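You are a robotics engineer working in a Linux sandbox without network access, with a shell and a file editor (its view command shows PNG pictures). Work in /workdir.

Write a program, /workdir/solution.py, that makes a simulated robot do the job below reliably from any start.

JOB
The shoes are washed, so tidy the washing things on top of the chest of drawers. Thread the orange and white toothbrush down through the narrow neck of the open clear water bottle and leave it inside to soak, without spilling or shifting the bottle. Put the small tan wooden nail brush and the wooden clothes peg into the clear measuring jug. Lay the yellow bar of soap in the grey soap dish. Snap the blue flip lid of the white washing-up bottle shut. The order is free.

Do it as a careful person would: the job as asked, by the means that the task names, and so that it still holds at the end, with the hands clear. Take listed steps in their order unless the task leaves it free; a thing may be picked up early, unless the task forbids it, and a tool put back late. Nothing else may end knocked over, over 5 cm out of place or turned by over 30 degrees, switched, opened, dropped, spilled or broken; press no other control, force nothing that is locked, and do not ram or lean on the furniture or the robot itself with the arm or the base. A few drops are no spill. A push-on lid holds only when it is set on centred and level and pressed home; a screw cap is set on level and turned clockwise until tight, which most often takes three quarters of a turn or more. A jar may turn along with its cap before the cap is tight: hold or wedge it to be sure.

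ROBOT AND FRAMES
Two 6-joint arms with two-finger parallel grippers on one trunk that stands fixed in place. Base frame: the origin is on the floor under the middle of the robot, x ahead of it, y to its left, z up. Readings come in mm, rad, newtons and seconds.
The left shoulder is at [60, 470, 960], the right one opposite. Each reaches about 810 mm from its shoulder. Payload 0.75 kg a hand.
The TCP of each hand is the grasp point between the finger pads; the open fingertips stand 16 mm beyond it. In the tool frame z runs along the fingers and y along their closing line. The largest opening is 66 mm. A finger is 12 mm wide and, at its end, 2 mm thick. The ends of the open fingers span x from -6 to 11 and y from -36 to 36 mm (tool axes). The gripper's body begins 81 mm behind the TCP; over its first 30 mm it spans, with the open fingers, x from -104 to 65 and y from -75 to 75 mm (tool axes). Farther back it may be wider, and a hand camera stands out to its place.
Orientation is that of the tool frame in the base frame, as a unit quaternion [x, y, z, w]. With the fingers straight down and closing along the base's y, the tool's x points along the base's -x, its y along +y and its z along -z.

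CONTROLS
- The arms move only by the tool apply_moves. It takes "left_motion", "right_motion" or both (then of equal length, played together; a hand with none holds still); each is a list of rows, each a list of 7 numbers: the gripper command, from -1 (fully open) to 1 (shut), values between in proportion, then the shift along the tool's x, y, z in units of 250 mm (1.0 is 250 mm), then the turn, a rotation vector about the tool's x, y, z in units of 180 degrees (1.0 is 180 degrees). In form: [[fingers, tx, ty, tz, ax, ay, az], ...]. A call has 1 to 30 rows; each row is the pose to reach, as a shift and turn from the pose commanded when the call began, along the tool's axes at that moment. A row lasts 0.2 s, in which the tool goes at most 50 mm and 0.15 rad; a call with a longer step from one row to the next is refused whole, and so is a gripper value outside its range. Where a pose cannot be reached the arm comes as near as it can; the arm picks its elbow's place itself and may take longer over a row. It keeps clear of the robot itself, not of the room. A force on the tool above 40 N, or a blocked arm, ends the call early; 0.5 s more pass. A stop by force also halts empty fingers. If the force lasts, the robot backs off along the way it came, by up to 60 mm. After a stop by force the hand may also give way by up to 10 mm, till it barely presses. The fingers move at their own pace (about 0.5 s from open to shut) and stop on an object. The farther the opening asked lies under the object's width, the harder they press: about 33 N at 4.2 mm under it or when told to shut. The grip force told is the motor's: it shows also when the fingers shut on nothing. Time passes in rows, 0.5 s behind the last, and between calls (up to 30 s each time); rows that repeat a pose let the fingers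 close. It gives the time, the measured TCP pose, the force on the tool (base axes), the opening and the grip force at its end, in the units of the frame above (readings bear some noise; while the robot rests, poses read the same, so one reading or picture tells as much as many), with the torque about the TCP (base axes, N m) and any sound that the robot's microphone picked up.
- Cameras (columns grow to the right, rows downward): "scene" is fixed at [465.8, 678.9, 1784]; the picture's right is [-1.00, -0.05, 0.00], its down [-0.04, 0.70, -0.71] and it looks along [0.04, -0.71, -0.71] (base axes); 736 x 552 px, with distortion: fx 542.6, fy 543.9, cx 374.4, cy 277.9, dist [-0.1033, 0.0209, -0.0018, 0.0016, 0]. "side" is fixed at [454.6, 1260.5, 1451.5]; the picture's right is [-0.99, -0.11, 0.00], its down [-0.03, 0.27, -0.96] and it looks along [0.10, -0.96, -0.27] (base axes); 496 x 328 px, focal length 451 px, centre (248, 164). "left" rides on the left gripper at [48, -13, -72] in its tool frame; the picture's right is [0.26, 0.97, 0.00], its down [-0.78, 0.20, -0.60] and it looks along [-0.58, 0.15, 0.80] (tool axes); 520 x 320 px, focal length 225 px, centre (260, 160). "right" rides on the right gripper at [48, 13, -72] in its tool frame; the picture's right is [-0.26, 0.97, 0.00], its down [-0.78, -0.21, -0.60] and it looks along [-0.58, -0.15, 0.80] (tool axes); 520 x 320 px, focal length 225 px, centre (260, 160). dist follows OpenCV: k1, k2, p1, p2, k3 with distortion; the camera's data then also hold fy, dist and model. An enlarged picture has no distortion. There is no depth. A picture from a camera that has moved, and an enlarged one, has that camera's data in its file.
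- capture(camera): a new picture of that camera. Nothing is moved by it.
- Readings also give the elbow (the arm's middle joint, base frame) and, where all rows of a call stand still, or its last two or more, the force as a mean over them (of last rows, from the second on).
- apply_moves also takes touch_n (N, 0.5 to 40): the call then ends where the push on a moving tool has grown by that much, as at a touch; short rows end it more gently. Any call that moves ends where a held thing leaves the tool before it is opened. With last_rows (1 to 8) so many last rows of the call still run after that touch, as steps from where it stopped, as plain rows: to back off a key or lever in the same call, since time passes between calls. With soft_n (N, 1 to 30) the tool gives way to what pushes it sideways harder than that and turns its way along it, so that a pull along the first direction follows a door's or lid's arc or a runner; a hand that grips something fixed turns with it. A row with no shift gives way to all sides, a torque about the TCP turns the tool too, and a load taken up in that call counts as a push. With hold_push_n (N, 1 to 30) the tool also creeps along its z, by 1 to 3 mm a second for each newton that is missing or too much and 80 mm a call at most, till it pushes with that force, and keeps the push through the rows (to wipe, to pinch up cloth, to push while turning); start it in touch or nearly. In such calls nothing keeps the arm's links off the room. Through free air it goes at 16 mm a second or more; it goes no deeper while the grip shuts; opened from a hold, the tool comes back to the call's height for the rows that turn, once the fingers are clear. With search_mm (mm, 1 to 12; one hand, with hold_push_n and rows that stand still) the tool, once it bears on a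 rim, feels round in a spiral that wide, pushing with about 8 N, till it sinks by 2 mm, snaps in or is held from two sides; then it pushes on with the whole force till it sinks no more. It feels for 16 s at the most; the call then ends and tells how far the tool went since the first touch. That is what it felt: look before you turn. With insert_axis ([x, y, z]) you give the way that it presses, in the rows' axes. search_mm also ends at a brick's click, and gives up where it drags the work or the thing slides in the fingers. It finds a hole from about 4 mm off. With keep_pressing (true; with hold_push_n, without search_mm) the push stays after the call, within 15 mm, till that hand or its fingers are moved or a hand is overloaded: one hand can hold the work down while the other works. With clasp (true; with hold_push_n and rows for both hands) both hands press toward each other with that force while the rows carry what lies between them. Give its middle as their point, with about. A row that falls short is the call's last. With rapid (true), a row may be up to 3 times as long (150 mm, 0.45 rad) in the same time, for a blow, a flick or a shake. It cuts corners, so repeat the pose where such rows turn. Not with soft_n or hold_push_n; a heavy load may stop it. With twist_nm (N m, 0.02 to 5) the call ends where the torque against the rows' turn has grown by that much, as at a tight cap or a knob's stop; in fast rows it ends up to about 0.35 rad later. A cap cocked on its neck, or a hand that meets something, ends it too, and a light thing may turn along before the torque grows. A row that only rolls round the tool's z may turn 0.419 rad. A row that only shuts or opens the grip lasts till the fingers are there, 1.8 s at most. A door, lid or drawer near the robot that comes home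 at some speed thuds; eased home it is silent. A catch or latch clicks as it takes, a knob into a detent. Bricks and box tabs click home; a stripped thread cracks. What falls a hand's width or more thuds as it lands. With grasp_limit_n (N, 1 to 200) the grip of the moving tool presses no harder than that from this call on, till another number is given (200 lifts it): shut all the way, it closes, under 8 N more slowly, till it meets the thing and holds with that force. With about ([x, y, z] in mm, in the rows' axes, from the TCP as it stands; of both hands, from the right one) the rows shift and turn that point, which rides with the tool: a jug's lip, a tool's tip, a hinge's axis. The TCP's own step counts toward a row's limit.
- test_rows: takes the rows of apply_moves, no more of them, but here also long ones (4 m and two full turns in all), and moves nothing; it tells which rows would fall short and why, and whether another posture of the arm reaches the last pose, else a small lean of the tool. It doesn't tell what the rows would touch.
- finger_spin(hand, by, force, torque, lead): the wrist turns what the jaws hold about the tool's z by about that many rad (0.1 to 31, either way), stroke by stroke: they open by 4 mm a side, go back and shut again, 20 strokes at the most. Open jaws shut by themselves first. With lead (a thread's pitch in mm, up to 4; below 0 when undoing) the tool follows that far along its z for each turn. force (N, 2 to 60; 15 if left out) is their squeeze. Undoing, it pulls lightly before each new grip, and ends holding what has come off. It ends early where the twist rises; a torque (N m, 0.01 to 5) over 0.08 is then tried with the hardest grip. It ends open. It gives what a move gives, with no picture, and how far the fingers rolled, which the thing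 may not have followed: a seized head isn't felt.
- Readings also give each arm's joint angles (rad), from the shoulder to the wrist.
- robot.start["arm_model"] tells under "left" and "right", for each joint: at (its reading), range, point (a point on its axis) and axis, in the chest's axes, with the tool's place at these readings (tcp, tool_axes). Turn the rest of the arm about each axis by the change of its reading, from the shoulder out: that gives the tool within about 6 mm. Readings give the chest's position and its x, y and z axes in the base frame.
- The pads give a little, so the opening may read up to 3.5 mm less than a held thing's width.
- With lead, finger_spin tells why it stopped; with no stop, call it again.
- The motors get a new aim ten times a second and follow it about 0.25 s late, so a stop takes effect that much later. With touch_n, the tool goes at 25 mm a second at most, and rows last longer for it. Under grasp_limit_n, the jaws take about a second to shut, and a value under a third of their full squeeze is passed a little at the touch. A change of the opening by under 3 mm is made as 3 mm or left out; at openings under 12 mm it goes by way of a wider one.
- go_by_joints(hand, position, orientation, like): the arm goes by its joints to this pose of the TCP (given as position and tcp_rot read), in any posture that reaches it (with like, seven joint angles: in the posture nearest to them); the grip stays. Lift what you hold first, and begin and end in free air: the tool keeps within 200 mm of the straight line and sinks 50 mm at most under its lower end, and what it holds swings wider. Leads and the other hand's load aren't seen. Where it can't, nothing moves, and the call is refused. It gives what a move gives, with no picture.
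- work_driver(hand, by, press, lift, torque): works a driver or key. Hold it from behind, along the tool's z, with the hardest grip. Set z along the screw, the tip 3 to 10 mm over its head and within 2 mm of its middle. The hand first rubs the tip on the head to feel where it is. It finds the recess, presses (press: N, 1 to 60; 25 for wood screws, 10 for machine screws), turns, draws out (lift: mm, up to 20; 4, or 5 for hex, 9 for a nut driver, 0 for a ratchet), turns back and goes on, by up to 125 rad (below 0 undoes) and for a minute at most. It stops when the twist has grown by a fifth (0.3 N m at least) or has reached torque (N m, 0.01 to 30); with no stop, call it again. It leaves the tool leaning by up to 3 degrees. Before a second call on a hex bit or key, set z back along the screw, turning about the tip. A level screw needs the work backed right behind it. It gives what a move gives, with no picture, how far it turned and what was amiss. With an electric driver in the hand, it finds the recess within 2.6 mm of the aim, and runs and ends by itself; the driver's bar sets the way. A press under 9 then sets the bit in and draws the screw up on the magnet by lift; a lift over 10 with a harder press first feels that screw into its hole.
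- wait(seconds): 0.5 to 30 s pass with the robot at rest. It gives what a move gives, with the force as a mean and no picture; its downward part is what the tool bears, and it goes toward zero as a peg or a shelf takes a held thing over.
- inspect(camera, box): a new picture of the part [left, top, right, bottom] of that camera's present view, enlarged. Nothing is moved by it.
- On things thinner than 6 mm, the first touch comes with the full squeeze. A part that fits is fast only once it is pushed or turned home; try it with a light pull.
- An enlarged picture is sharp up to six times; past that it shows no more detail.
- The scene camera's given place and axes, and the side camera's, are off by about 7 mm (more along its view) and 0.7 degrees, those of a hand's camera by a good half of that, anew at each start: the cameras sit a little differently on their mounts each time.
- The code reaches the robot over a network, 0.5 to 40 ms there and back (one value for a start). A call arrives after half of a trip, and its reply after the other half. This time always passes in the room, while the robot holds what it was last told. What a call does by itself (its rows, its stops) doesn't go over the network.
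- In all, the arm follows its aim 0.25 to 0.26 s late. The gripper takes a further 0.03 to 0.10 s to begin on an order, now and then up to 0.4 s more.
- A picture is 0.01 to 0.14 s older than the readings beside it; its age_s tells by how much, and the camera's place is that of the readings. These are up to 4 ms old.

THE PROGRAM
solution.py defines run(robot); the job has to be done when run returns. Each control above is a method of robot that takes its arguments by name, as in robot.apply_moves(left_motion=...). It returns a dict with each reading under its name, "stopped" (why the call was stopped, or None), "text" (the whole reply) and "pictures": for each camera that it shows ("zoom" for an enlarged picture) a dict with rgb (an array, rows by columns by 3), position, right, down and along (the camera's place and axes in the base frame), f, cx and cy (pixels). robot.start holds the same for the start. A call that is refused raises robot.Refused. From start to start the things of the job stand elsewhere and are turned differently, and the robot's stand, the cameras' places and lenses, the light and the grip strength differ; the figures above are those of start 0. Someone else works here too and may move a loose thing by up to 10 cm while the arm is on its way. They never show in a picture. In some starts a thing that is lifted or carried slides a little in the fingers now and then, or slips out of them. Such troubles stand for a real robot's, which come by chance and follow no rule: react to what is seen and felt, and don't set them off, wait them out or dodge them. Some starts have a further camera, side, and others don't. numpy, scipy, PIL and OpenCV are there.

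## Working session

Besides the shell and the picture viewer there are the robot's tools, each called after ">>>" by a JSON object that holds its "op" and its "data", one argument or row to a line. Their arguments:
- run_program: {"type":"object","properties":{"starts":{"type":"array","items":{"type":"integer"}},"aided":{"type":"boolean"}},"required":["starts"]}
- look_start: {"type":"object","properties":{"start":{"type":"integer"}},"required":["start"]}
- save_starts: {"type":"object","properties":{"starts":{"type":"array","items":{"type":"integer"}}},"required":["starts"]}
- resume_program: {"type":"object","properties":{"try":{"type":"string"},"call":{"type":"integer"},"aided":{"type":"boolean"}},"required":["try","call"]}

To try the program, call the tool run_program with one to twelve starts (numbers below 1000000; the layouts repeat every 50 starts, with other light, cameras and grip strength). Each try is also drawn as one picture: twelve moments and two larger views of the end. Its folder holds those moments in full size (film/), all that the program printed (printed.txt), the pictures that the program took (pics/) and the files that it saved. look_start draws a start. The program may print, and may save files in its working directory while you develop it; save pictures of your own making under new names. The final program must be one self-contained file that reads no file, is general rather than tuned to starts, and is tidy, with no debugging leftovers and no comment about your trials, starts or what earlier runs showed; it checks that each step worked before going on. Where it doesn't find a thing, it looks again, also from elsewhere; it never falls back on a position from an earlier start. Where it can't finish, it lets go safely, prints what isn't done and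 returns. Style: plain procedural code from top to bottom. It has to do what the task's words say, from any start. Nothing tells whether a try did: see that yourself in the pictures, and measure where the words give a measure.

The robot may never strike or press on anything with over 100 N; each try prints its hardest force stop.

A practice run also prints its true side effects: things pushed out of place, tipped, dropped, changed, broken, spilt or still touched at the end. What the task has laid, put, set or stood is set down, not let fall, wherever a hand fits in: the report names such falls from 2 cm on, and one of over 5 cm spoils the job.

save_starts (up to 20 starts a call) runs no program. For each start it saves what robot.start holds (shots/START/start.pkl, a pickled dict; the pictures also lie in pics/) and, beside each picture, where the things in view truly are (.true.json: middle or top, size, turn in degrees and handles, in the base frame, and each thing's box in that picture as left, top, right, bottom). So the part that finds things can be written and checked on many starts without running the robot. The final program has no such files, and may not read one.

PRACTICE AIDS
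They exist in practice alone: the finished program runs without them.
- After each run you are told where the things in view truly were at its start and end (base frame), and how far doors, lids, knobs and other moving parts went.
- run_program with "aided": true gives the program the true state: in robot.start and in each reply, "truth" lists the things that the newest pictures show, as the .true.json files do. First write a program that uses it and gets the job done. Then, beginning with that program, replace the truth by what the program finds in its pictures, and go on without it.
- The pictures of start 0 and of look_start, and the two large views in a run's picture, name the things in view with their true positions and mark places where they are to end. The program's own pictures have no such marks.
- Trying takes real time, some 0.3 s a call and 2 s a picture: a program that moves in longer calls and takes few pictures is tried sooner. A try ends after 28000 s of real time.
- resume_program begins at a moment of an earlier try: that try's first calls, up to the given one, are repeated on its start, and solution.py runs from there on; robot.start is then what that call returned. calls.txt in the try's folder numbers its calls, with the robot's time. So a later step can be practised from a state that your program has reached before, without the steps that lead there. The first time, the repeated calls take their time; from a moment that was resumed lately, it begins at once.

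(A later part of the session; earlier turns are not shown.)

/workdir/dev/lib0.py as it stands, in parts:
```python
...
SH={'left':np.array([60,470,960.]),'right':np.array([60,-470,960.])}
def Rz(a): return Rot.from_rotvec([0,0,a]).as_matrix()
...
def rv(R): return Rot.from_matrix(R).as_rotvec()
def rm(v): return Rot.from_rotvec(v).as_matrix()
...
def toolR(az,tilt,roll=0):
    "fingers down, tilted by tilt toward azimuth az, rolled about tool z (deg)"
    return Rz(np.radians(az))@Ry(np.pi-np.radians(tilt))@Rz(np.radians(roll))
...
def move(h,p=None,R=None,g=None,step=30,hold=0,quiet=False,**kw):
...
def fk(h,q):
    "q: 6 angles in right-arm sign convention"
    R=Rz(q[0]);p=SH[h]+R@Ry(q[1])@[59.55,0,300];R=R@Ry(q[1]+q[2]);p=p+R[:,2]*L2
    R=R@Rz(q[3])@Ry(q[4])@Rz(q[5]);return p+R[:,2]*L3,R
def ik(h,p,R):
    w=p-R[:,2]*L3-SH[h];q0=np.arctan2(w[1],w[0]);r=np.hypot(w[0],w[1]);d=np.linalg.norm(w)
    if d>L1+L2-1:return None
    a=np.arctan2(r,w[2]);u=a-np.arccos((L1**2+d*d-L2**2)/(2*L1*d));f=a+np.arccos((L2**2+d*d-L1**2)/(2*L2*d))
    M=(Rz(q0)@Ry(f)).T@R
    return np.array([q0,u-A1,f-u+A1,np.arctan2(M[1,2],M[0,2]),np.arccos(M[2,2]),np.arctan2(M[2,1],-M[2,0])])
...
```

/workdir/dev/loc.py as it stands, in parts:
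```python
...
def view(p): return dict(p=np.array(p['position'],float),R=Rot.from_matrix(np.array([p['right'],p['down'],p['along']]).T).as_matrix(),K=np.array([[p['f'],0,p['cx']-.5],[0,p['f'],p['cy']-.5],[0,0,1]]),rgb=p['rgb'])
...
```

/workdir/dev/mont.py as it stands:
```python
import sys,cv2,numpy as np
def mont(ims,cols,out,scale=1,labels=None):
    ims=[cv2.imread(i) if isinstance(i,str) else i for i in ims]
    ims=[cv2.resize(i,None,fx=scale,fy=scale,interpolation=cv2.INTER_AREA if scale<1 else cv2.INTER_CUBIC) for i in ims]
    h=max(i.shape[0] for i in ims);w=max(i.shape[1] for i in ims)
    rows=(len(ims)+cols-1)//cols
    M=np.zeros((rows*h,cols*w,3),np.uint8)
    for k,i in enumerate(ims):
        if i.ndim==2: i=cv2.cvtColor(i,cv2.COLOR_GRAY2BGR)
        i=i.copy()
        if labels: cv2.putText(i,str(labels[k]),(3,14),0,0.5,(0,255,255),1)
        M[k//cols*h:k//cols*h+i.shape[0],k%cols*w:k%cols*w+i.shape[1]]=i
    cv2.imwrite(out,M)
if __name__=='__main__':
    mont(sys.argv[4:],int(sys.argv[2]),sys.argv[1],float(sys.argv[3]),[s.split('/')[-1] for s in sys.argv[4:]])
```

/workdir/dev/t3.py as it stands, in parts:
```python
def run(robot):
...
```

View /workdir/v/a.png

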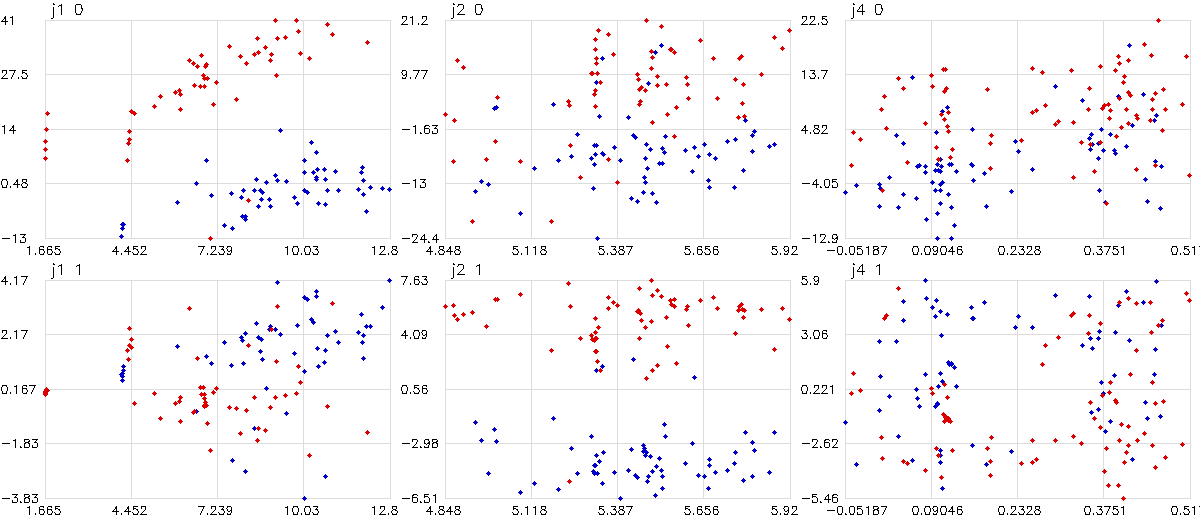

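```bash
cd /workdir
cd dev; cat > design.py <<'E'
from ba import *
s=pickle.load(open('../shots/0/start.pkl','rb'));h='right'
v=view(s['pictures'][h]);P=np.array(s[h+'_position']);R=Rot.from_quat(s[h+'_tcp_rot']).as_matrix()
mp=R.T@(v['p']-P);mR=R.T@v['R'];print(mp,mR)
fm=np.mean([pickle.load(open(f'../shots/{i}/start.pkl','rb'))['pictures'][h]['rgb'].max(2)<65 for i in range(20)],0)>.7
fm=cv2.dilate(fm.astype(np.uint8),np.ones((15,15)))>0
sig=np.r_[[1,1,1.5,2,2,2],[3]*3,[.4]*3,[6,6,8,.6]]   # offsets, mount, gauge x,y,scale,yaw
def cam(q,x):
    p,R=fk(h,q+np.radians(x[:6]));G=Rz(np.radians(x[15]));c=np.array([500,0,860.])
    W=lambda p:c+G@(p-c)*(1+x[14]/900)+[x[12],x[13],0]
    return W(p+R@(mp+x[6:9])),G@R@rm(np.radians(x[9:12]))@mR,W(p),G@R
def jac(q,k):
    a=cam(q,np.zeros(16));J=[]
    for i in range(16):
        b=cam(q,np.eye(16)[i]*1e-3*sig);J.append(np.r_[b[k]-a[k],np.degrees(rv(b[k+1]@a[k+1].T))]*1e3)
    return np.array(J).T
cells=np.array([[x,y,860] for x in np.arange(370,620,28) for y in np.arange(-330,330,28)])
rng=np.random.default_rng(0);C=[]
while len(C)<1500:
    p=np.array([rng.uniform(250,520),rng.uniform(-400,100),rng.uniform(950,1220)])
    az=np.degrees(np.arctan2(p[1]+470,p[0]-60));a=[round(az+rng.uniform(-100,100),-1),round(rng.uniform(0,75),-1),round(rng.uniform(-180,180),-1)];p=p.round(-1)
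    R=toolR(*a);q=ik(h,p,R)
    if q is None or q[2]<.65 or not .45<q[4]<2.05 or abs(q[5])>2.6 or abs(q[3])>1.5:continue
    B=p+np.array([[0,36,16],[0,-36,16],[-115,0,-110],[20,80,-90],[20,-80,-90],[65,0,-75]])@R.T
    if ((B[:,0]>400)&(B[:,2]<1120)).any() or B[:,2].min()<930:continue
    cp,cR=cam(q,np.zeros(16))[:2];d=(cells-cp)@cR;u=(d/d[:,2:])@v['K'].T
    ok=(d[:,2]>0)&(u[:,0]>5)&(u[:,0]<515)&(u[:,1]>5)&(u[:,1]<315)&((cp[2]-860)/np.linalg.norm(d,axis=1)>.45)
    ok[ok]=~fm[u[ok,1].astype(int),u[ok,0].astype(int)]
    if ok.sum()<85:continue
    f=lambda z:(lambda d:(d[:,:2]/d[:,2:]).ravel()*225)((cells[ok]-cp-z[:3])@(rm(np.radians(z[3:]))@cR))
    J=np.stack([(f(np.eye(6)[i]*1e-3)-f(np.zeros(6)))*1e3 for i in range(6)],1)/.4
    cov=np.linalg.inv(J.T@J)+np.diag([.4]*3+[.08]*3)**2;A=jac(q,0)
    C.append((p,a,q,A.T@np.linalg.inv(cov)@A,ok.sum()))
T=[]
while len(T)<60:
    hi=len(T)%3==0
    p=np.array([rng.uniform(550,700) if hi else rng.uniform(340,560),rng.uniform(-400,50),rng.uniform(1070,1200) if hi else 875]);az=np.degrees(np.arctan2(p[1]+470,p[0]-60))
    q=ik(h,p,toolR(az+rng.uniform(-40,40),rng.uniform(50,90) if hi else rng.uniform(0,30),rng.uniform(-150,150)))
    if q is not None:T.append(jac(q,2)[:3])
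T=np.array(T)
def score(I): return np.sqrt(np.einsum('nij,jk,nik->i',T,np.linalg.inv(I),T)/len(T))
for N in(5,7,9):
    sel=list(range(N))
    for it in range(3):
        for k in range(N):
            I=np.eye(16)+sum(C[i][3] for j,i in enumerate(sel) if j!=k)
            sel[k]=int(np.argmin([np.linalg.norm(score(I+c[3])) for c in C]))
    I=np.eye(16)+sum(C[i][3] for i in sel);print(N,score(I),np.sqrt(np.diag(np.linalg.inv(I)))*sig)
    for i in sorted(sel,key=lambda i:C[i][2][5]):print('  ',C[i][0],np.array(C[i][1]),C[i][2],C[i][4])
E
python3 design.py
```

```text
[ 47.77  13.85 -73.19] [[-0.26 -0.78 -0.58]
 [ 0.97 -0.21 -0.15]
 [ 0.   -0.6   0.8 ]]
5 [0.33 0.31 0.31] [0.37 0.06 0.09 0.04 0.05 0.39 0.27 0.42 0.4  0.04 0.04 0.39 3.06 2.86 0.95 0.37]
   [380. -50. 990.] [-40.  70. 130.] [ 1.26  0.9   0.81 -1.15  1.88 -2.17] 108
   [ 300. -370. 1140.] [90. 70. 50.] [-0.35 -0.33  2.08  1.15  1.83 -1.  ] 117
   [ 340.  100. 1020.] [60. 30. -0.] [ 1.13  0.7   0.74 -0.04  1.19  0.08] 87
   [ 260. -230. 1050.] [-20.  40. -20.] [ 1.3  -0.19  1.97 -0.7   1.46  1.42] 86
   [ 510. -280. 1170.] [  90.   70. -140.] [0.01 0.32 1.21 1.22 1.58 2.31] 152
7 [0.27 0.26 0.26] [0.37 0.05 0.07 0.03 0.04 0.39 0.25 0.39 0.32 0.04 0.04 0.39 3.05 2.86 0.86 0.37]
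   [380. -50. 990.] [-40.  70. 130.] [ 1.26  0.9   0.81 -1.15  1.88 -2.17] 108
   [ 300. -370. 1140.] [90. 70. 50.] [-0.35 -0.33  2.08  1.15  1.83 -1.  ] 117
   [ 360. -370. 1120.] [ -10.   70. -130.] [ 0.86 -0.6   2.35 -1.27  1.   -0.71] 113
   [ 340.  100. 1020.] [60. 30. -0.] [ 1.13  0.7   0.74 -0.04  1.19  0.08] 87
   [ 380.  -80. 1010.] [-40.  20. -20.] [ 1.02  0.56  0.96 -0.35  1.67  1.34] 97
   [ 510. -280. 1170.] [  90.   70. -140.] [0.01 0.32 1.21 1.22 1.58 2.31] 152
   [ 440. -390. 1210.] [  80.   70. -130.] [-0.29  0.01  1.49  1.23  1.7   2.46] 162
9 [0.24 0.22 0.23] [0.37 0.05 0.07 0.03 0.03 0.39 0.22 0.37 0.27 0.03 0.03 0.39 3.05 2.85 0.66 0.37]
   [380. -50. 990.] [-40.  70. 130.] [ 1.26  0.9   0.81 -1.15  1.88 -2.17] 108
   [ 300. -360. 1030.] [-10.  40. 180.] [ 0.86 -0.6   2.37 -0.68  1.08 -1.87] 91
   [ 300. -370. 1140.] [90. 70. 50.] [-0.35 -0.33  2.08  1.15  1.83 -1.  ] 117
   [ 350. -400. 1120.] [ -80.   10. -140.] [ 0.35 -0.17  1.57 -0.18  1.77 -0.73] 143
   [ 300.   70. 1040.] [  -0.   70. -120.] [ 1.47  0.73  0.96 -1.23  1.44 -0.45] 90
   [ 340.  100. 1020.] [60. 30. -0.] [ 1.13  0.7   0.74 -0.04  1.19  0.08] 87
   [350.  -0. 990.] [ 0. 10. 60.] [ 1.07  0.69  0.77 -0.15  1.6   2.11] 101
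   [ 510. -280. 1170.] [  90.   70. -140.] [0.01 0.32 1.21 1.22 1.58 2.31] 152
   [ 440. -390. 1210.] [  80.   70. -130.] [-0.29  0.01  1.49  1.23  1.7   2.46] 162
```

```bash
cd /workdir/dev; sed -i 's/(B\[:,0\]>400)&(B\[:,2\]<1120)).any() or B\[:,2\].min()<930/(B[:,0]>355)\&(B[:,2]<1140)).any() or B[:,2].min()<945/; s/for N in(5,7,9)/for N in(6,)/; s/ok.sum()<85/ok.sum()<100/; s/rng.uniform(0,75)/rng.uniform(0,64)/' design.py; python3 design.py; cat > chk2.py <<'E'
from ba import *
for st in (3,0):
  sp,sR,F=pickle.load(open(f'runs/006_start{st}/fix.pkl','rb'))
  for h in SH:
    M=[]
    for f in F:
        if f['h']==h:
            R=Rot.from_quat(f['r'][h+'_tcp_rot']).as_matrix();M.append(np.r_[R.T@(f['vp']-f['P']),np.degrees(rv(R.T@f['vR']))])
    print(h,np.mean(M,0),np.std(M,0))
E
python3 chk2.py
mkdir -p ../src; cd ../src
cat > 00_head.py <<'E'
"""Tidy the washing things on the chest of drawers.

The arms and cameras are first calibrated against the wood grain of the chest's top. Then each
thing is found by its colour and outline, handled, and checked in new pictures.
Lengths are in mm, angles in rad, places in the base frame.
"""
import itertools

import cv2
import numpy as np
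from scipy.optimize import least_squares, minimize
from scipy.spatial.transform import Rotation

HANDS = ("right", "left")
SIDE = {"right": -1, "left": 1}
TOP = 860.0
UP = np.array([0.0, 0.0, 1.0])

# What the program knows about the robot and the room; filled in by run().
state = {}


# ---------------------------------------------------------------- geometry

def unit(v):
    return v / np.linalg.norm(v, axis=-1, keepdims=True)


def turn(axis, angle):
    """Rotation matrices about the x (0), y (1) or z (2) axis."""
    i, j = (axis + 1) % 3, (axis + 2) % 3
    R = np.zeros(np.shape(angle) + (3, 3))
    R[..., axis, axis] = 1
    R[..., i, i] = R[..., j, j] = np.cos(angle)
    R[..., j, i] = np.sin(angle)
    R[..., i, j] = -R[..., j, i]
    return R


def rotation(vector):
    return cv2.Rodrigues(np.array(vector, float))[0]


def rotation_vector(R):
    return Rotation.from_matrix(R).as_rotvec()


def frame(position=(0, 0, 0), R=np.eye(3)):
    """Homogeneous transforms from positions and rotations."""
    T = np.zeros(np.broadcast_shapes(np.shape(position)[:-1], np.shape(R)[:-2]) + (4, 4))
    T[..., :3, :3] = R
    T[..., :3, 3] = position
    T[..., 3, 3] = 1
    return T


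def apply(T, points):
    return np.asarray(points, float) @ T[:3, :3].T + T[:3, 3]


def shifted(T, by):
    return frame(by) @ T


def leaning(heading, lean, roll):
    """Tool axes: fingers down, leant toward a heading, rolled about themselves (degrees)."""
    return turn(2, np.radians(heading)) @ turn(1, np.pi - np.radians(lean)) @ turn(2, np.radians(roll))


def grid(*axes):
    """Every combination of the given values, one per row."""
    return np.stack(np.meshgrid(*axes, indexing="ij"), -1).reshape(-1, len(axes)).astype(float)


def box_points(low, high, spacing):
    """Points on the surface of a box."""
    points = grid(*[np.linspace(a, b, int(np.ceil((b - a) / spacing)) + 1) for a, b in zip(low, high)])
    return points[(np.isclose(points, low) | np.isclose(points, high)).any(1)]


def circle(radius, z, count=32):
    angle = np.arange(count) * 2 * np.pi / count
    return np.stack([radius * np.cos(angle), radius * np.sin(angle), np.full(count, float(z))], 1)


E
cat > 10_kin.py <<'E'
# ---------------------------------------------------------------- kinematics

UPPER_ARM, ELBOW_BEND, FOREARM, HAND_LENGTH = 305.85, 0.196, 300.0, 199.75
# The joint ranges, narrowed to keep clear of the stops, the straight elbow and the straight wrist.
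JOINT_LOW = np.array([-2.0, -1.5, 0.42, -2.9, 0.22, -2.93])
JOINT_HIGH = np.array([2.0, 1.17, 2.9, 2.9, 2.13, 2.93])


def shoulder(hand):
    return np.array([60.0, 470.0 * SIDE[hand], 960.0])


def links(hand, q):
    """The elbow, the frame of the forearm at the wrist, and the tool frame for joint angles."""
    waist = turn(2, q[..., 0])
    elbow = shoulder(hand) + (waist @ turn(1, q[..., 1] + ELBOW_BEND))[..., 2] * UPPER_ARM
    forearm = waist @ turn(1, q[..., 1] + q[..., 2]) @ turn(2, q[..., 3])
    wrist = elbow + forearm[..., 2] * FOREARM
    tool = forearm @ turn(1, q[..., 4]) @ turn(2, q[..., 5])
    return elbow, frame(wrist, forearm), frame(wrist + tool[..., 2] * HAND_LENGTH, tool)


def forward(hand, q):
    return links(hand, q)[2]


def inverse(hand, T):
    """Joint angles for tool frames; those out of reach get a straight elbow."""
    wrist = T[..., :3, 3] - T[..., :3, 2] * HAND_LENGTH - shoulder(hand)
    span = np.minimum(np.linalg.norm(wrist, axis=-1), UPPER_ARM + FOREARM - 1e-3)
    waist = np.arctan2(wrist[..., 1], wrist[..., 0])
    slope = np.arctan2(np.hypot(wrist[..., 0], wrist[..., 1]), wrist[..., 2])
    upper = slope - np.arccos((UPPER_ARM ** 2 + span ** 2 - FOREARM ** 2) / (2 * UPPER_ARM * span))
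    lower = slope + np.arccos((FOREARM ** 2 + span ** 2 - UPPER_ARM ** 2) / (2 * FOREARM * span))
    M = np.swapaxes(turn(2, waist) @ turn(1, lower), -1, -2) @ T[..., :3, :3]
    return np.stack([waist, upper - ELBOW_BEND, lower - upper + ELBOW_BEND,
                     np.arctan2(M[..., 1, 2], M[..., 0, 2]), np.arccos(np.clip(M[..., 2, 2], -1, 1)),
                     np.arctan2(M[..., 2, 1], -M[..., 2, 0])], -1)


def slack(q):
    """How far the joints are from leaving their ranges."""
    return np.minimum(q - JOINT_LOW, JOINT_HIGH - q).min(-1)


def read_pose(hand):
    reading = state["reading"]
    return frame(reading[hand + "_position"], Rotation.from_quat(reading[hand + "_tcp_rot"]).as_matrix())


def joints(hand):
    """The true joint angles: the motors' readings plus their calibrated offsets."""
    return inverse(hand, read_pose(hand)) + state["errors"][hand][:6]


def tool_pose(hand):
    return forward(hand, joints(hand))


def opening(hand):
    return state["reading"][hand + "_grip_width"]


def joint_lag(hand, q):
    """How far gravity pulls each joint from its command, and how far friction holds it back."""
    elbow, forearm, tool = links(hand, q)
    outward = np.array([np.cos(q[0]), np.sin(q[0]), 0.0])
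    wrist_load = np.cross(tool[:3, 2], -1.07 * UP)
    load = (0.0304 * (elbow - shoulder(hand)) + 5.47 * forearm[:3, 2] + 1.07 * tool[:3, 2]) @ outward
    sag = [0, 2.25 * load - 5.75, 1, 10 * wrist_load @ forearm[:3, 2], 18 * wrist_load @ forearm[:3, 1], 0]
    friction = [2, 0.75 * load + 10.75, 6.5, 2, 3, 3]
    return np.array(sag) / 1000, np.array(friction) / 1000


E
cat > 30_motion.py <<'E'
# ---------------------------------------------------------------- moving

def send(hand, poses, **options):
    """Command the tool through poses (in the motors' own terms); False if the robot stopped early."""
    fingers = float(np.clip(1 - state["grip"][hand] / 33, -1, 1))
    while poses:
        base = np.linalg.inv(state["command"][hand])
        rows = []
        while poses and len(rows) < 30 and (not rows or np.linalg.norm(rows[-1][4:]) < 0.9):
            state["command"][hand] = poses.pop(0)
            step = base @ state["command"][hand]
            rows.append([fingers] + (step[:3, 3] / 250).tolist() + (rotation_vector(step[:3, :3]) / np.pi).tolist())
        state["reading"] = state["robot"].apply_moves(**{hand + "_motion": rows}, **options)
        if state["reading"]["stopped"]:
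            print("The", hand, "arm stopped early:", state["reading"]["stopped"])
            anchor(hand)
            return False
    return True


def anchor(hand):
    """Command the pose that the arm has now, so that later rows start from a known pose."""
    q = inverse(hand, read_pose(hand))
    pose = forward(hand, q - joint_lag(hand, q)[0])
    state["command"][hand] = pose
    try:
        state["reading"] = state["robot"].go_by_joints(
            hand=hand, position=pose[:3, 3].tolist(),
            orientation=Rotation.from_matrix(pose[:3, :3]).as_quat().tolist())
    except state["robot"].Refused as refusal:
        print("The", hand, "arm keeps its last command:", refusal)


def spaced(hand, path, speed):
    """Cut a joint path into rows of at most speed mm, easing in and out."""
    fine = np.concatenate([np.linspace(a, b, 24, endpoint=False) for a, b in zip(path, path[1:])] + [path[-1:]])
    T = forward(hand, fine)
    shift = np.linalg.norm(np.diff(T[:, :3, 3], axis=0), axis=1)
    swing = np.linalg.norm(np.diff(T[:, :3, :3], axis=0), axis=(1, 2)) / np.sqrt(2)
    swing = np.maximum(swing, np.abs(np.diff(fine, axis=0)).max(1))
    effort = np.r_[0, np.cumsum(np.maximum(shift, 320 * swing) / speed + 1e-9)]
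    for count in itertools.count(1):
        index = np.arange(count)
        steps = np.minimum(1, np.minimum(0.4 * (index + 1), 0.3 * (count - index)))
        if steps.sum() >= effort[-1]:
            marks = np.cumsum(steps) * effort[-1] / steps.sum()
            return np.stack([np.interp(marks, effort, column) for column in fine.T], 1)


def follow(hand, path, speed=42, **options):
    """Run through true joint angles, leading each joint by what gravity and friction will take."""
    offsets = state["errors"][hand][:6]
    start = previous = joints(hand)
    sag, friction = joint_lag(hand, start)
    drag = start - offsets - inverse(hand, state["command"][hand]) - sag
    drag = np.clip(drag, -friction - 0.012, friction + 0.012)
    poses = [state["command"][hand]]
    for q in spaced(hand, np.vstack([start, path]), speed):
        sag, friction = joint_lag(hand, q)
        way = np.sign(q - previous)
        wanted = -way * friction + np.where(way > 0, *state["drag"][hand])
        drag += (wanted - drag) * np.minimum(1, np.abs(q - previous) / [0.008, 0.002, 0.006, 0.02, 0.02, 0.02])
        pose = forward(hand, q - offsets - sag - drag)
        step = np.linalg.inv(poses[-1]) @ pose
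        swing = rotation_vector(step[:3, :3])
        if np.linalg.norm(step[:3, 3]) > 49 or np.linalg.norm(swing) > 0.147:
            poses.append(poses[-1] @ frame(step[:3, 3] / 2, rotation(swing / 2)))
        poses.append(pose)
        previous = q
    return send(hand, poses[1:], **options)


def learn_drag(hand, start, goal):
    """After a move through free air, note by how much the shoulder and elbow missed their goal."""
    miss = np.clip(joints(hand) - goal, -0.01, 0.01)
    for joint in (1, 2):
        if abs(goal[joint] - start[joint]) > 0.05:
            state["drag"][hand][int(goal[joint] < start[joint]), joint] += 0.25 * miss[joint]


def line(hand, start, goal):
    """Joint angles along the straight line between two tool frames."""
    swing = rotation_vector(start[:3, :3].T @ goal[:3, :3])
    count = 1 + int(max(np.linalg.norm(goal[:3, 3] - start[:3, 3]) / 8, np.linalg.norm(swing) / 0.05))
    share = np.linspace(0, 1, count + 1)[1:, None]
    turns = start[:3, :3] @ Rotation.from_rotvec(share * swing).as_matrix()
    return inverse(hand, frame(start[:3, 3] + share * (goal[:3, 3] - start[:3, 3]), turns))


def glide(hand, goal, speed=12, **options):
    """Move the tool in a straight line, as far as the joints allow."""
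    path = np.clip(line(hand, tool_pose(hand), goal), JOINT_LOW - 0.08, JOINT_HIGH + 0.04)
    jumps = np.abs(np.diff(np.vstack([joints(hand), path]), axis=0)).max(1) > 1.5
    path = path[np.cumsum(jumps) == 0]
    return len(path) > 0 and follow(hand, path, speed, **options)


def settle(hand, goal, tolerance=1.2, tries=4):
    """Correct the tool's place until it is within the tolerance."""
    for _ in range(tries):
        if np.linalg.norm(tool_pose(hand)[:3, 3] - goal[:3, 3]) < tolerance:
            break
        glide(hand, goal, 8)


def set_grip(hand, width, **options):
    state["grip"][hand] = width
    send(hand, [state["command"][hand]] * 2, **options)


E
cat > 40_cam.py <<'E'
# ---------------------------------------------------------------- cameras

def make_view(camera, picture):
    axes = np.array([picture["right"], picture["down"], picture["along"]]).T
    f = picture["f"]
    return {"camera": camera, "rgb": np.ascontiguousarray(picture["rgb"]),
            "given": frame(picture["position"], Rotation.from_matrix(axes).as_matrix()),
            "K": np.array([[f, 0, picture["cx"] - 0.5], [0, f, picture["cy"] - 0.5], [0, 0, 1]]),
            "q": inverse(camera, read_pose(camera)) if camera in HANDS else None}


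def camera_pose(view, errors=None):
    """Where the camera truly stood when it took a view."""
    error = (errors or state["errors"])[view["camera"]]
    pose = view["given"] @ frame(error[-6:-3], rotation(error[-3:]))
    if view["camera"] not in HANDS:
        return pose
    read, true = forward(view["camera"], np.stack([view["q"], view["q"] + error[:6]]))
    return true @ np.linalg.inv(read) @ pose


def placed(view):
    view["pose"] = camera_pose(view)
    return view


def project(view, points):
    local = (np.asarray(points, float) - view["pose"][:3, 3]) @ view["pose"][:3, :3]
    return (local / np.maximum(local[..., 2:], 1e-3))[..., :2] * view["K"][0, 0] + view["K"][:2, 2]


def rays(view, pixels):
    flat = (np.asarray(pixels, float) - view["K"][:2, 2]) / view["K"][0, 0]
    return unit(np.concatenate([flat, np.ones_like(flat[..., :1])], -1) @ view["pose"][:3, :3].T)


def at_height(view, pixels, z):
    """Where the pixels' rays meet a level plane."""
    ray = rays(view, pixels)
    origin = view["pose"][:3, 3]
    return origin + ray * (z - origin[2]) / np.minimum(ray[..., 2:], -1e-3)


def snap(hand):
    """A whole picture from a hand's camera."""
    return placed(make_view(hand, state["robot"].capture(camera=hand)["pictures"][hand]))


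def lens(camera):
    """A camera's whole view as it stands now, without a new picture."""
    view = dict(state["first"][camera])
    if camera in HANDS:
        q = inverse(camera, read_pose(camera))
        view.update(given=forward(camera, q) @ np.linalg.inv(forward(camera, view["q"])) @ view["given"], q=q)
    return placed(view)


def pixel_box(camera, points):
    """The corners of the part of a camera's raw picture that holds the points."""
    view = lens(camera)
    size = np.array(view["rgb"].shape[1::-1])
    flat = (np.clip(project(view, points), -0.2 * size, 1.2 * size) - view["K"][:2, 2]) / view["K"][0, 0]
    k1, k2 = state["robot"].start["pictures"][camera].get("dist", (0, 0))[:2]
    r2 = (flat ** 2).sum(1, keepdims=True)
    pixels = np.clip(flat * (1 + k1 * r2 + k2 * r2 ** 2) * view["K"][0, 0] + view["K"][:2, 2], 0, size)
    half = np.maximum(np.ptp(pixels, axis=0), size / 6) / 2
    middle = np.clip((pixels.min(0) + pixels.max(0)) / 2, half, size - half)
    return middle - half, middle + half


def enlarge(camera, low, high):
    box = [int(round(value)) for value in (*low, *high)]
    return placed(make_view(camera, state["robot"].inspect(camera=camera, box=box)["pictures"]["zoom"]))


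def zoom(camera, centre, radius):
    """An enlarged picture of the surroundings of a point."""
    return enlarge(camera, *pixel_box(camera, centre + circle(radius, 0, 8) @ lens(camera)["pose"][:3, :3].T))


def scene_tiles():
    """Enlarged, overlapping pictures that cover the whole top of the chest."""
    low, high = pixel_box("scene", grid([300, 790], [-510, 410], [TOP]))
    counts = np.ceil((high - low) / [250, 188]).astype(int)
    size = (high - low + 24 * (counts - 1)) / counts
    corners = low + grid(range(counts[0]), range(counts[1])) * (size - 24)
    return [enlarge("scene", corner, corner + size) for corner in corners]


def tones(view):
    """Log brightness, redness and yellowness of each pixel, measured against the chest's wood."""
    if "tones" not in view:
        logs = np.log(cv2.GaussianBlur(view["rgb"].astype(np.float32), (0, 0), 0.8) + 2)
        raw = np.dstack([logs[..., :2].mean(2), logs[..., 0] - logs[..., 1], logs[..., 1] - logs[..., 2]])
        height, width = raw.shape[:2]
        pixels = grid(range(0, width, 4), range(0, height, 4)).astype(int)
        x, y, _ = at_height(view, pixels, TOP).T
        sample = raw[pixels[:, 1], pixels[:, 0]]
        brown = (np.abs(sample - [4.2, 0.36, 0.22]) < [1.0, 0.19, 0.22]).all(1)
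        brown &= (np.abs(x - 540) < 220) & (np.abs(y + 50) < 420)
        if brown.sum() > 150:
            state["wood"][view["camera"]] = np.median(sample[brown], axis=0)
        view["tones"] = raw - state["wood"].get(view["camera"], np.float32([4.3, 0.33, 0.2]))
    return view["tones"]


def bare_wood(view):
    light, red, yellow = cv2.split(cv2.GaussianBlur(tones(view), (0, 0), 0.9))
    mask = (np.abs(red) < 0.075) & (np.abs(yellow) < 0.11) & (light < 0.4) & (light > -0.6)
    return cv2.morphologyEx(mask.astype(np.uint8), cv2.MORPH_CLOSE, np.ones((3, 3)))


# ---------------------------------------------------------------- calibration on the wood grain

MAP_CORNER, MAP_SHAPE = np.array([280.0, -560.0]), (540, 1060)
GRAIN_BANDS = {"coarse": (2.5, 9), "fine": (1.3, 5)}
CELL = 20
# Expected errors: six joint offsets for a hand, then the shift and turn of each camera.
ERROR_SIZES = {"scene": np.r_[6, 6, 9, np.radians([0.6] * 3)],
               "right": np.r_[np.radians([1, 1, 1.5, 2, 2, 2]), 3, 3, 4, np.radians([0.4] * 3)]}
ERROR_SIZES["left"] = ERROR_SIZES["right"]
# Place, heading, lean and roll of the right tool for the calibration pictures; the left is mirrored.
CALIBRATION_POSES = [
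CALPOSES
]


def from_above(view, image, pose=None, scale=1):
    """A view's image laid onto the top of the chest; rows run along x and columns along y."""
    pose = view["pose"] if pose is None else pose
    plane = np.c_[[0, scale, 0], [scale, 0, 0], np.r_[MAP_CORNER, TOP] - pose[:3, 3]]
    H = view["K"] @ pose[:3, :3].T @ plane
    rows, columns = -(-np.array(MAP_SHAPE) // scale)
    flat = cv2.warpPerspective(image, H, (int(columns), int(rows)), flags=cv2.INTER_LINEAR | cv2.WARP_INVERSE_MAP)
    flat[H[2, 0] * np.arange(columns) + H[2, 1] * np.arange(rows)[:, None] + H[2, 2] < 10] = 0
    return flat


def grain(view):
    """The log brightness of the bare wood in a view, stacked with its mask."""
    height, width = view["rgb"].shape[:2]
    steep = rays(view, np.dstack(np.meshgrid(range(width), range(height))))[..., 2] < -0.35
    mask = cv2.erode(bare_wood(view), np.ones((5, 5))) * steep
    return np.dstack([np.log(view["rgb"] @ [0.4, 0.4, 0.2] + 2) * mask, mask]).astype(np.float32)


def band_pass(stack, small, large):
    near, far = cv2.GaussianBlur(stack, (0, 0), small), cv2.GaussianBlur(stack, (0, 0), large)
    mask = near[..., 1] > 0.85
    detail = near[..., 0] / np.maximum(near[..., 1], 1e-3) - far[..., 0] / np.maximum(far[..., 1], 1e-3)
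    return np.clip(detail, -0.08, 0.08) * mask, mask


def map_grain(tiles):
    """The grain of the whole top as the scene camera sees it."""
    flats = [from_above(tile, cv2.GaussianBlur(grain(tile), (0, 0), 0.6), tile["given"]) for tile in tiles]
    for name, band in GRAIN_BANDS.items():
        total, count = np.sum([band_pass(flat, *band) for flat in flats], axis=0)
        state["grain"][name] = (total / np.maximum(count, 1)).astype(np.float32), count > 0


def lock_on_grain(view, steps):
    """Search turns of a hand, in steps of three degrees, for the best match with the mapped grain."""
    reference = state["grain"]["coarse"][0][::3, ::3]
    spectrum = np.fft.rfft2(reference, (216, 384))
    stack = cv2.GaussianBlur(grain(view), (0, 0), 1.0)
    pivot = forward(view["camera"], view["q"])[:3, 3]
    best, best_pose = -1, None
    for vector in grid(*[range(-steps, steps + 1)] * 3):
        if np.linalg.norm(vector) > steps + 0.5:
            continue
        pose = frame(pivot, rotation(np.radians(3 * vector))) @ shifted(view["pose"], -pivot)
        detail, mask = band_pass(from_above(view, stack, pose, 3), 0.8, 3)
        match = np.fft.irfft2(spectrum * np.conj(np.fft.rfft2(detail, (216, 384))))
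        match = np.roll(match, (12, 12), (0, 1))[:25, :25] / np.sqrt((detail ** 2).sum() + 1e-3)
        if match.max() > best:
            row, column = np.unravel_index(match.argmax(), match.shape)
            best, best_pose = match.max(), shifted(pose, [3 * row - 36, 3 * column - 36, 0])
    return best_pose


def on_top(pose, local_rays):
    ray = local_rays @ pose[:3, :3].T
    return pose[:2, 3] + ray[:, :2] * (TOP - pose[2, 3]) / ray[:, 2:]


def nudged(pose, change):
    """A pose shifted by change[:3] and turned by change[3:], given in mm at 200 mm."""
    return frame(pose[:3, 3] + change[:3], rotation(change[3:] / 200) @ pose[:3, :3])


def cell_means(image):
    return cv2.resize(image.astype(np.float32), None, fx=1 / CELL, fy=1 / CELL, interpolation=cv2.INTER_AREA)


def match_grain(view, pose):
    """Pair patches of grain in a hand's view with the map, starting from a rough camera pose."""
    stack = grain(view)
    for name in ["coarse"] * 5 + ["fine"] * 5:
        reference, known = state["grain"][name]
        detail, mask = band_pass(from_above(view, stack, pose), *GRAIN_BANDS[name])
        mask = cv2.erode((mask & known).astype(np.float32), np.ones((3, 3)))
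        cover = cell_means(mask)
        used = cover > 0.4
        if used.sum() < 25:
            return None
        own, mapped = cell_means(detail ** 2 * mask) + 1e-7, cell_means(reference ** 2 * mask) + 1e-7
        likeness = np.median((cell_means(detail * reference * mask) / np.sqrt(own * mapped))[used])
        gain = cv2.resize(np.sqrt(mapped / own), MAP_SHAPE[::-1], interpolation=cv2.INTER_NEAREST)
        error = (detail * gain - reference) * mask
        slopes = np.gradient(reference)
        normal = np.stack([cell_means(a * b * mask)[used] for a in slopes for b in slopes], 1).reshape(-1, 2, 2)
        normal = normal + 1e-9 * np.eye(2)
        pull = np.stack([cell_means(slope * error)[used] for slope in slopes], 1)
        noise = (cell_means(error ** 2)[used] / cover[used] + 2e-5) * 4 * np.pi * (GRAIN_BANDS[name][0] / CELL) ** 2
        weights = np.linalg.cholesky(normal / noise[:, None, None]).transpose(0, 2, 1)
        here = MAP_CORNER + np.argwhere(used) * CELL + (CELL - 1) / 2
        there = here + 1.3 * np.linalg.solve(normal, pull[..., None])[..., 0]
        own_rays = (np.c_[here, np.full(len(here), TOP)] - pose[:3, 3]) @ pose[:3, :3]
        misses = np.array([(weights @ (on_top(nudged(pose, change), own_rays) - there)[..., None]).ravel()
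                           for change in np.vstack([np.zeros(6), np.eye(6) * 1e-3])])
        J = (misses[1:] - misses[0]).T * 1e3
        pose = nudged(pose, -np.linalg.solve(J.T @ J + 0.02 * np.eye(6), J.T @ misses[0]))
    if likeness < 0.55:
        return None
    scene = state["first"]["scene"]["given"]
    return {"camera": view["camera"], "given": view["given"], "q": view["q"], "pose": pose, "rays": own_rays,
            "scene_rays": (np.c_[there, np.full(len(there), TOP)] - scene[:3, 3]) @ scene[:3, :3],
            "weights": weights, "J": J, "play": np.linalg.solve(J.T @ J + np.eye(6) / 0.35 ** 2, J.T)}


def split_errors(scaled):
    ends = np.cumsum([len(sizes) for sizes in ERROR_SIZES.values()])
    return {camera: part * ERROR_SIZES[camera] for camera, part in zip(ERROR_SIZES, np.split(scaled, ends))}


def calibration_misses(scaled):
    """How badly the paired patches disagree, given the errors; each view may have a little play."""
    errors = split_errors(scaled)
    scene = camera_pose(state["first"]["scene"], errors)
    misses = [scaled]
    for match in state["matches"]:
        gap = on_top(camera_pose(match, errors), match["rays"]) - on_top(scene, match["scene_rays"])
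        miss = (match["weights"] @ gap[..., None]).ravel()
        play = match["play"] @ miss
        match["misfit"] = np.linalg.norm(play)
        misses += [miss - match["J"] @ play, play / 0.35]
    return np.concatenate(misses)


def calibrate(view):
    """Add a hand's view to the calibration of the joints and cameras; False if it was of no use."""
    known = sum(match["camera"] == view["camera"] for match in state["matches"])
    match = match_grain(view, view["pose"] if known > 3 else lock_on_grain(view, 3 if known == 0 else 1))
    if match is None:
        return False
    state["matches"].append(match)
    while True:
        guess = np.concatenate([state["errors"][camera] / sizes for camera, sizes in ERROR_SIZES.items()])
        state["errors"].update(split_errors(least_squares(calibration_misses, guess, method="lm", xtol=1e-3).x))
        worst = int(np.argmax([each["misfit"] for each in state["matches"]]))
        if state["matches"][worst]["misfit"] < 4 or len(state["matches"]) == 1:
            placed(view)
            return True
        del state["matches"][worst]


E
```

```text
[ 47.77  13.85 -73.19] [[-0.26 -0.78 -0.58]
 [ 0.97 -0.21 -0.15]
 [ 0.   -0.6   0.8 ]]
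6 [0.32 0.3  0.29] [0.37 0.06 0.09 0.03 0.04 0.39 0.31 0.4  0.41 0.04 0.04 0.39 3.06 2.86 0.87 0.37]
   [ 290.   80. 1000.] [ 30.  60. 170.] [ 1.4   0.47  1.45 -1.17  0.81 -1.76] 100
   [ 250. -380. 1090.] [-10.  60. 180.] [ 1.41 -0.82  2.45 -1.05  1.55 -1.51] 106
   [ 410. -350. 1200.] [ -50.   20. -130.] [ 0.51  0.08  1.03 -0.37  1.94 -1.03] 184
   [ 300. -370. 1140.] [90. 60. 50.] [-0.3  -0.35  2.    1.01  1.79 -0.91] 142
   [ 320.   10. 1000.] [-10.  30. -10.] [ 1.26  0.62  0.94 -0.52  1.51  1.27] 111
   [ 440. -390. 1210.] [  80.   60. -130.] [-0.25  0.02  1.38  1.06  1.72  2.55] 170
left [ 48.25 -13.   -72.53 -31.14 -23.99  72.41] [0.26 0.18 0.18 0.07 0.07 0.06]
right [ 48.04  12.19 -73.17 -25.67 -33.37 100.81] [0.63 0.74 0.25 0.07 0.06 0.05]
left [ 48.28 -12.57 -72.54 -31.18 -24.04  72.43] [0.21 0.24 0.22 0.07 0.07 0.07]
right [ 47.64  13.1  -73.24 -25.65 -33.32 100.83] [0.7  0.72 0.33 0.1  0.11 0.06]
```

```bash
cd /workdir/dev; cat > chk2.py <<'E'
from ba import *
for st in (3,0,47):
  sp,sR,F=pickle.load(open(f'runs/006_start{st}/fix.pkl','rb'))
  for h in SH:
    A=[];b=[];w=[];M0=None
    for f in F:
        if f['h']==h:
            R=Rot.from_quat(f['r'][h+'_tcp_rot']).as_matrix();A.append(np.c_[R,np.eye(3)]);b.append(f['vp']-f['P'])
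            if M0 is None:M0=R.T@f['vR']
            w.append(np.degrees(rv(f['vR']@(R@M0).T)))
    A=np.concatenate(A);b=np.concatenate(b);w=np.concatenate(w)
    x=np.linalg.lstsq(A,b,rcond=None)[0];y=np.linalg.lstsq(A,w,rcond=None)[0]
    print(h,x,(A@x-b).std().round(2),y,(A@y-w).std().round(3))
E
python3 chk2.py
```

```text
left [ 48.35 -12.84 -72.51  -0.17  -0.22   0.04] 0.18 [-0.02  0.07 -0.21  0.02  0.03 -0.07] 0.057
right [ 48.36  12.92 -72.25   1.13  -0.16   1.04] 0.2 [-0.01 -0.1   0.01 -0.02  0.06  0.03] 0.044
left [ 48.32 -12.78 -72.44   0.12  -0.26   0.14] 0.19 [-0.02 -0.14 -0.08  0.01  0.1  -0.05] 0.051
right [ 48.4   12.74 -72.54   0.5    1.11   0.84] 0.2 [ 0.09 -0.04 -0.11 -0.01  0.12 -0.1 ] 0.065
left [ 48.31 -12.82 -72.18  -0.09  -0.18   0.32] 0.16 [-0.13 -0.09 -0.02 -0.08 -0.09 -0.03] 0.044
right [ 48.26  12.77 -72.1    0.44   0.53   1.01] 0.15 [-0.04  0.04  0.09 -0.05 -0.08  0.03] 0.042
```

```bash
cd /workdir; python3 dev/mont.py v/a.png 3 0.7 runs/006_start*/pics/003_scene.png
```

```text
(no output)
```

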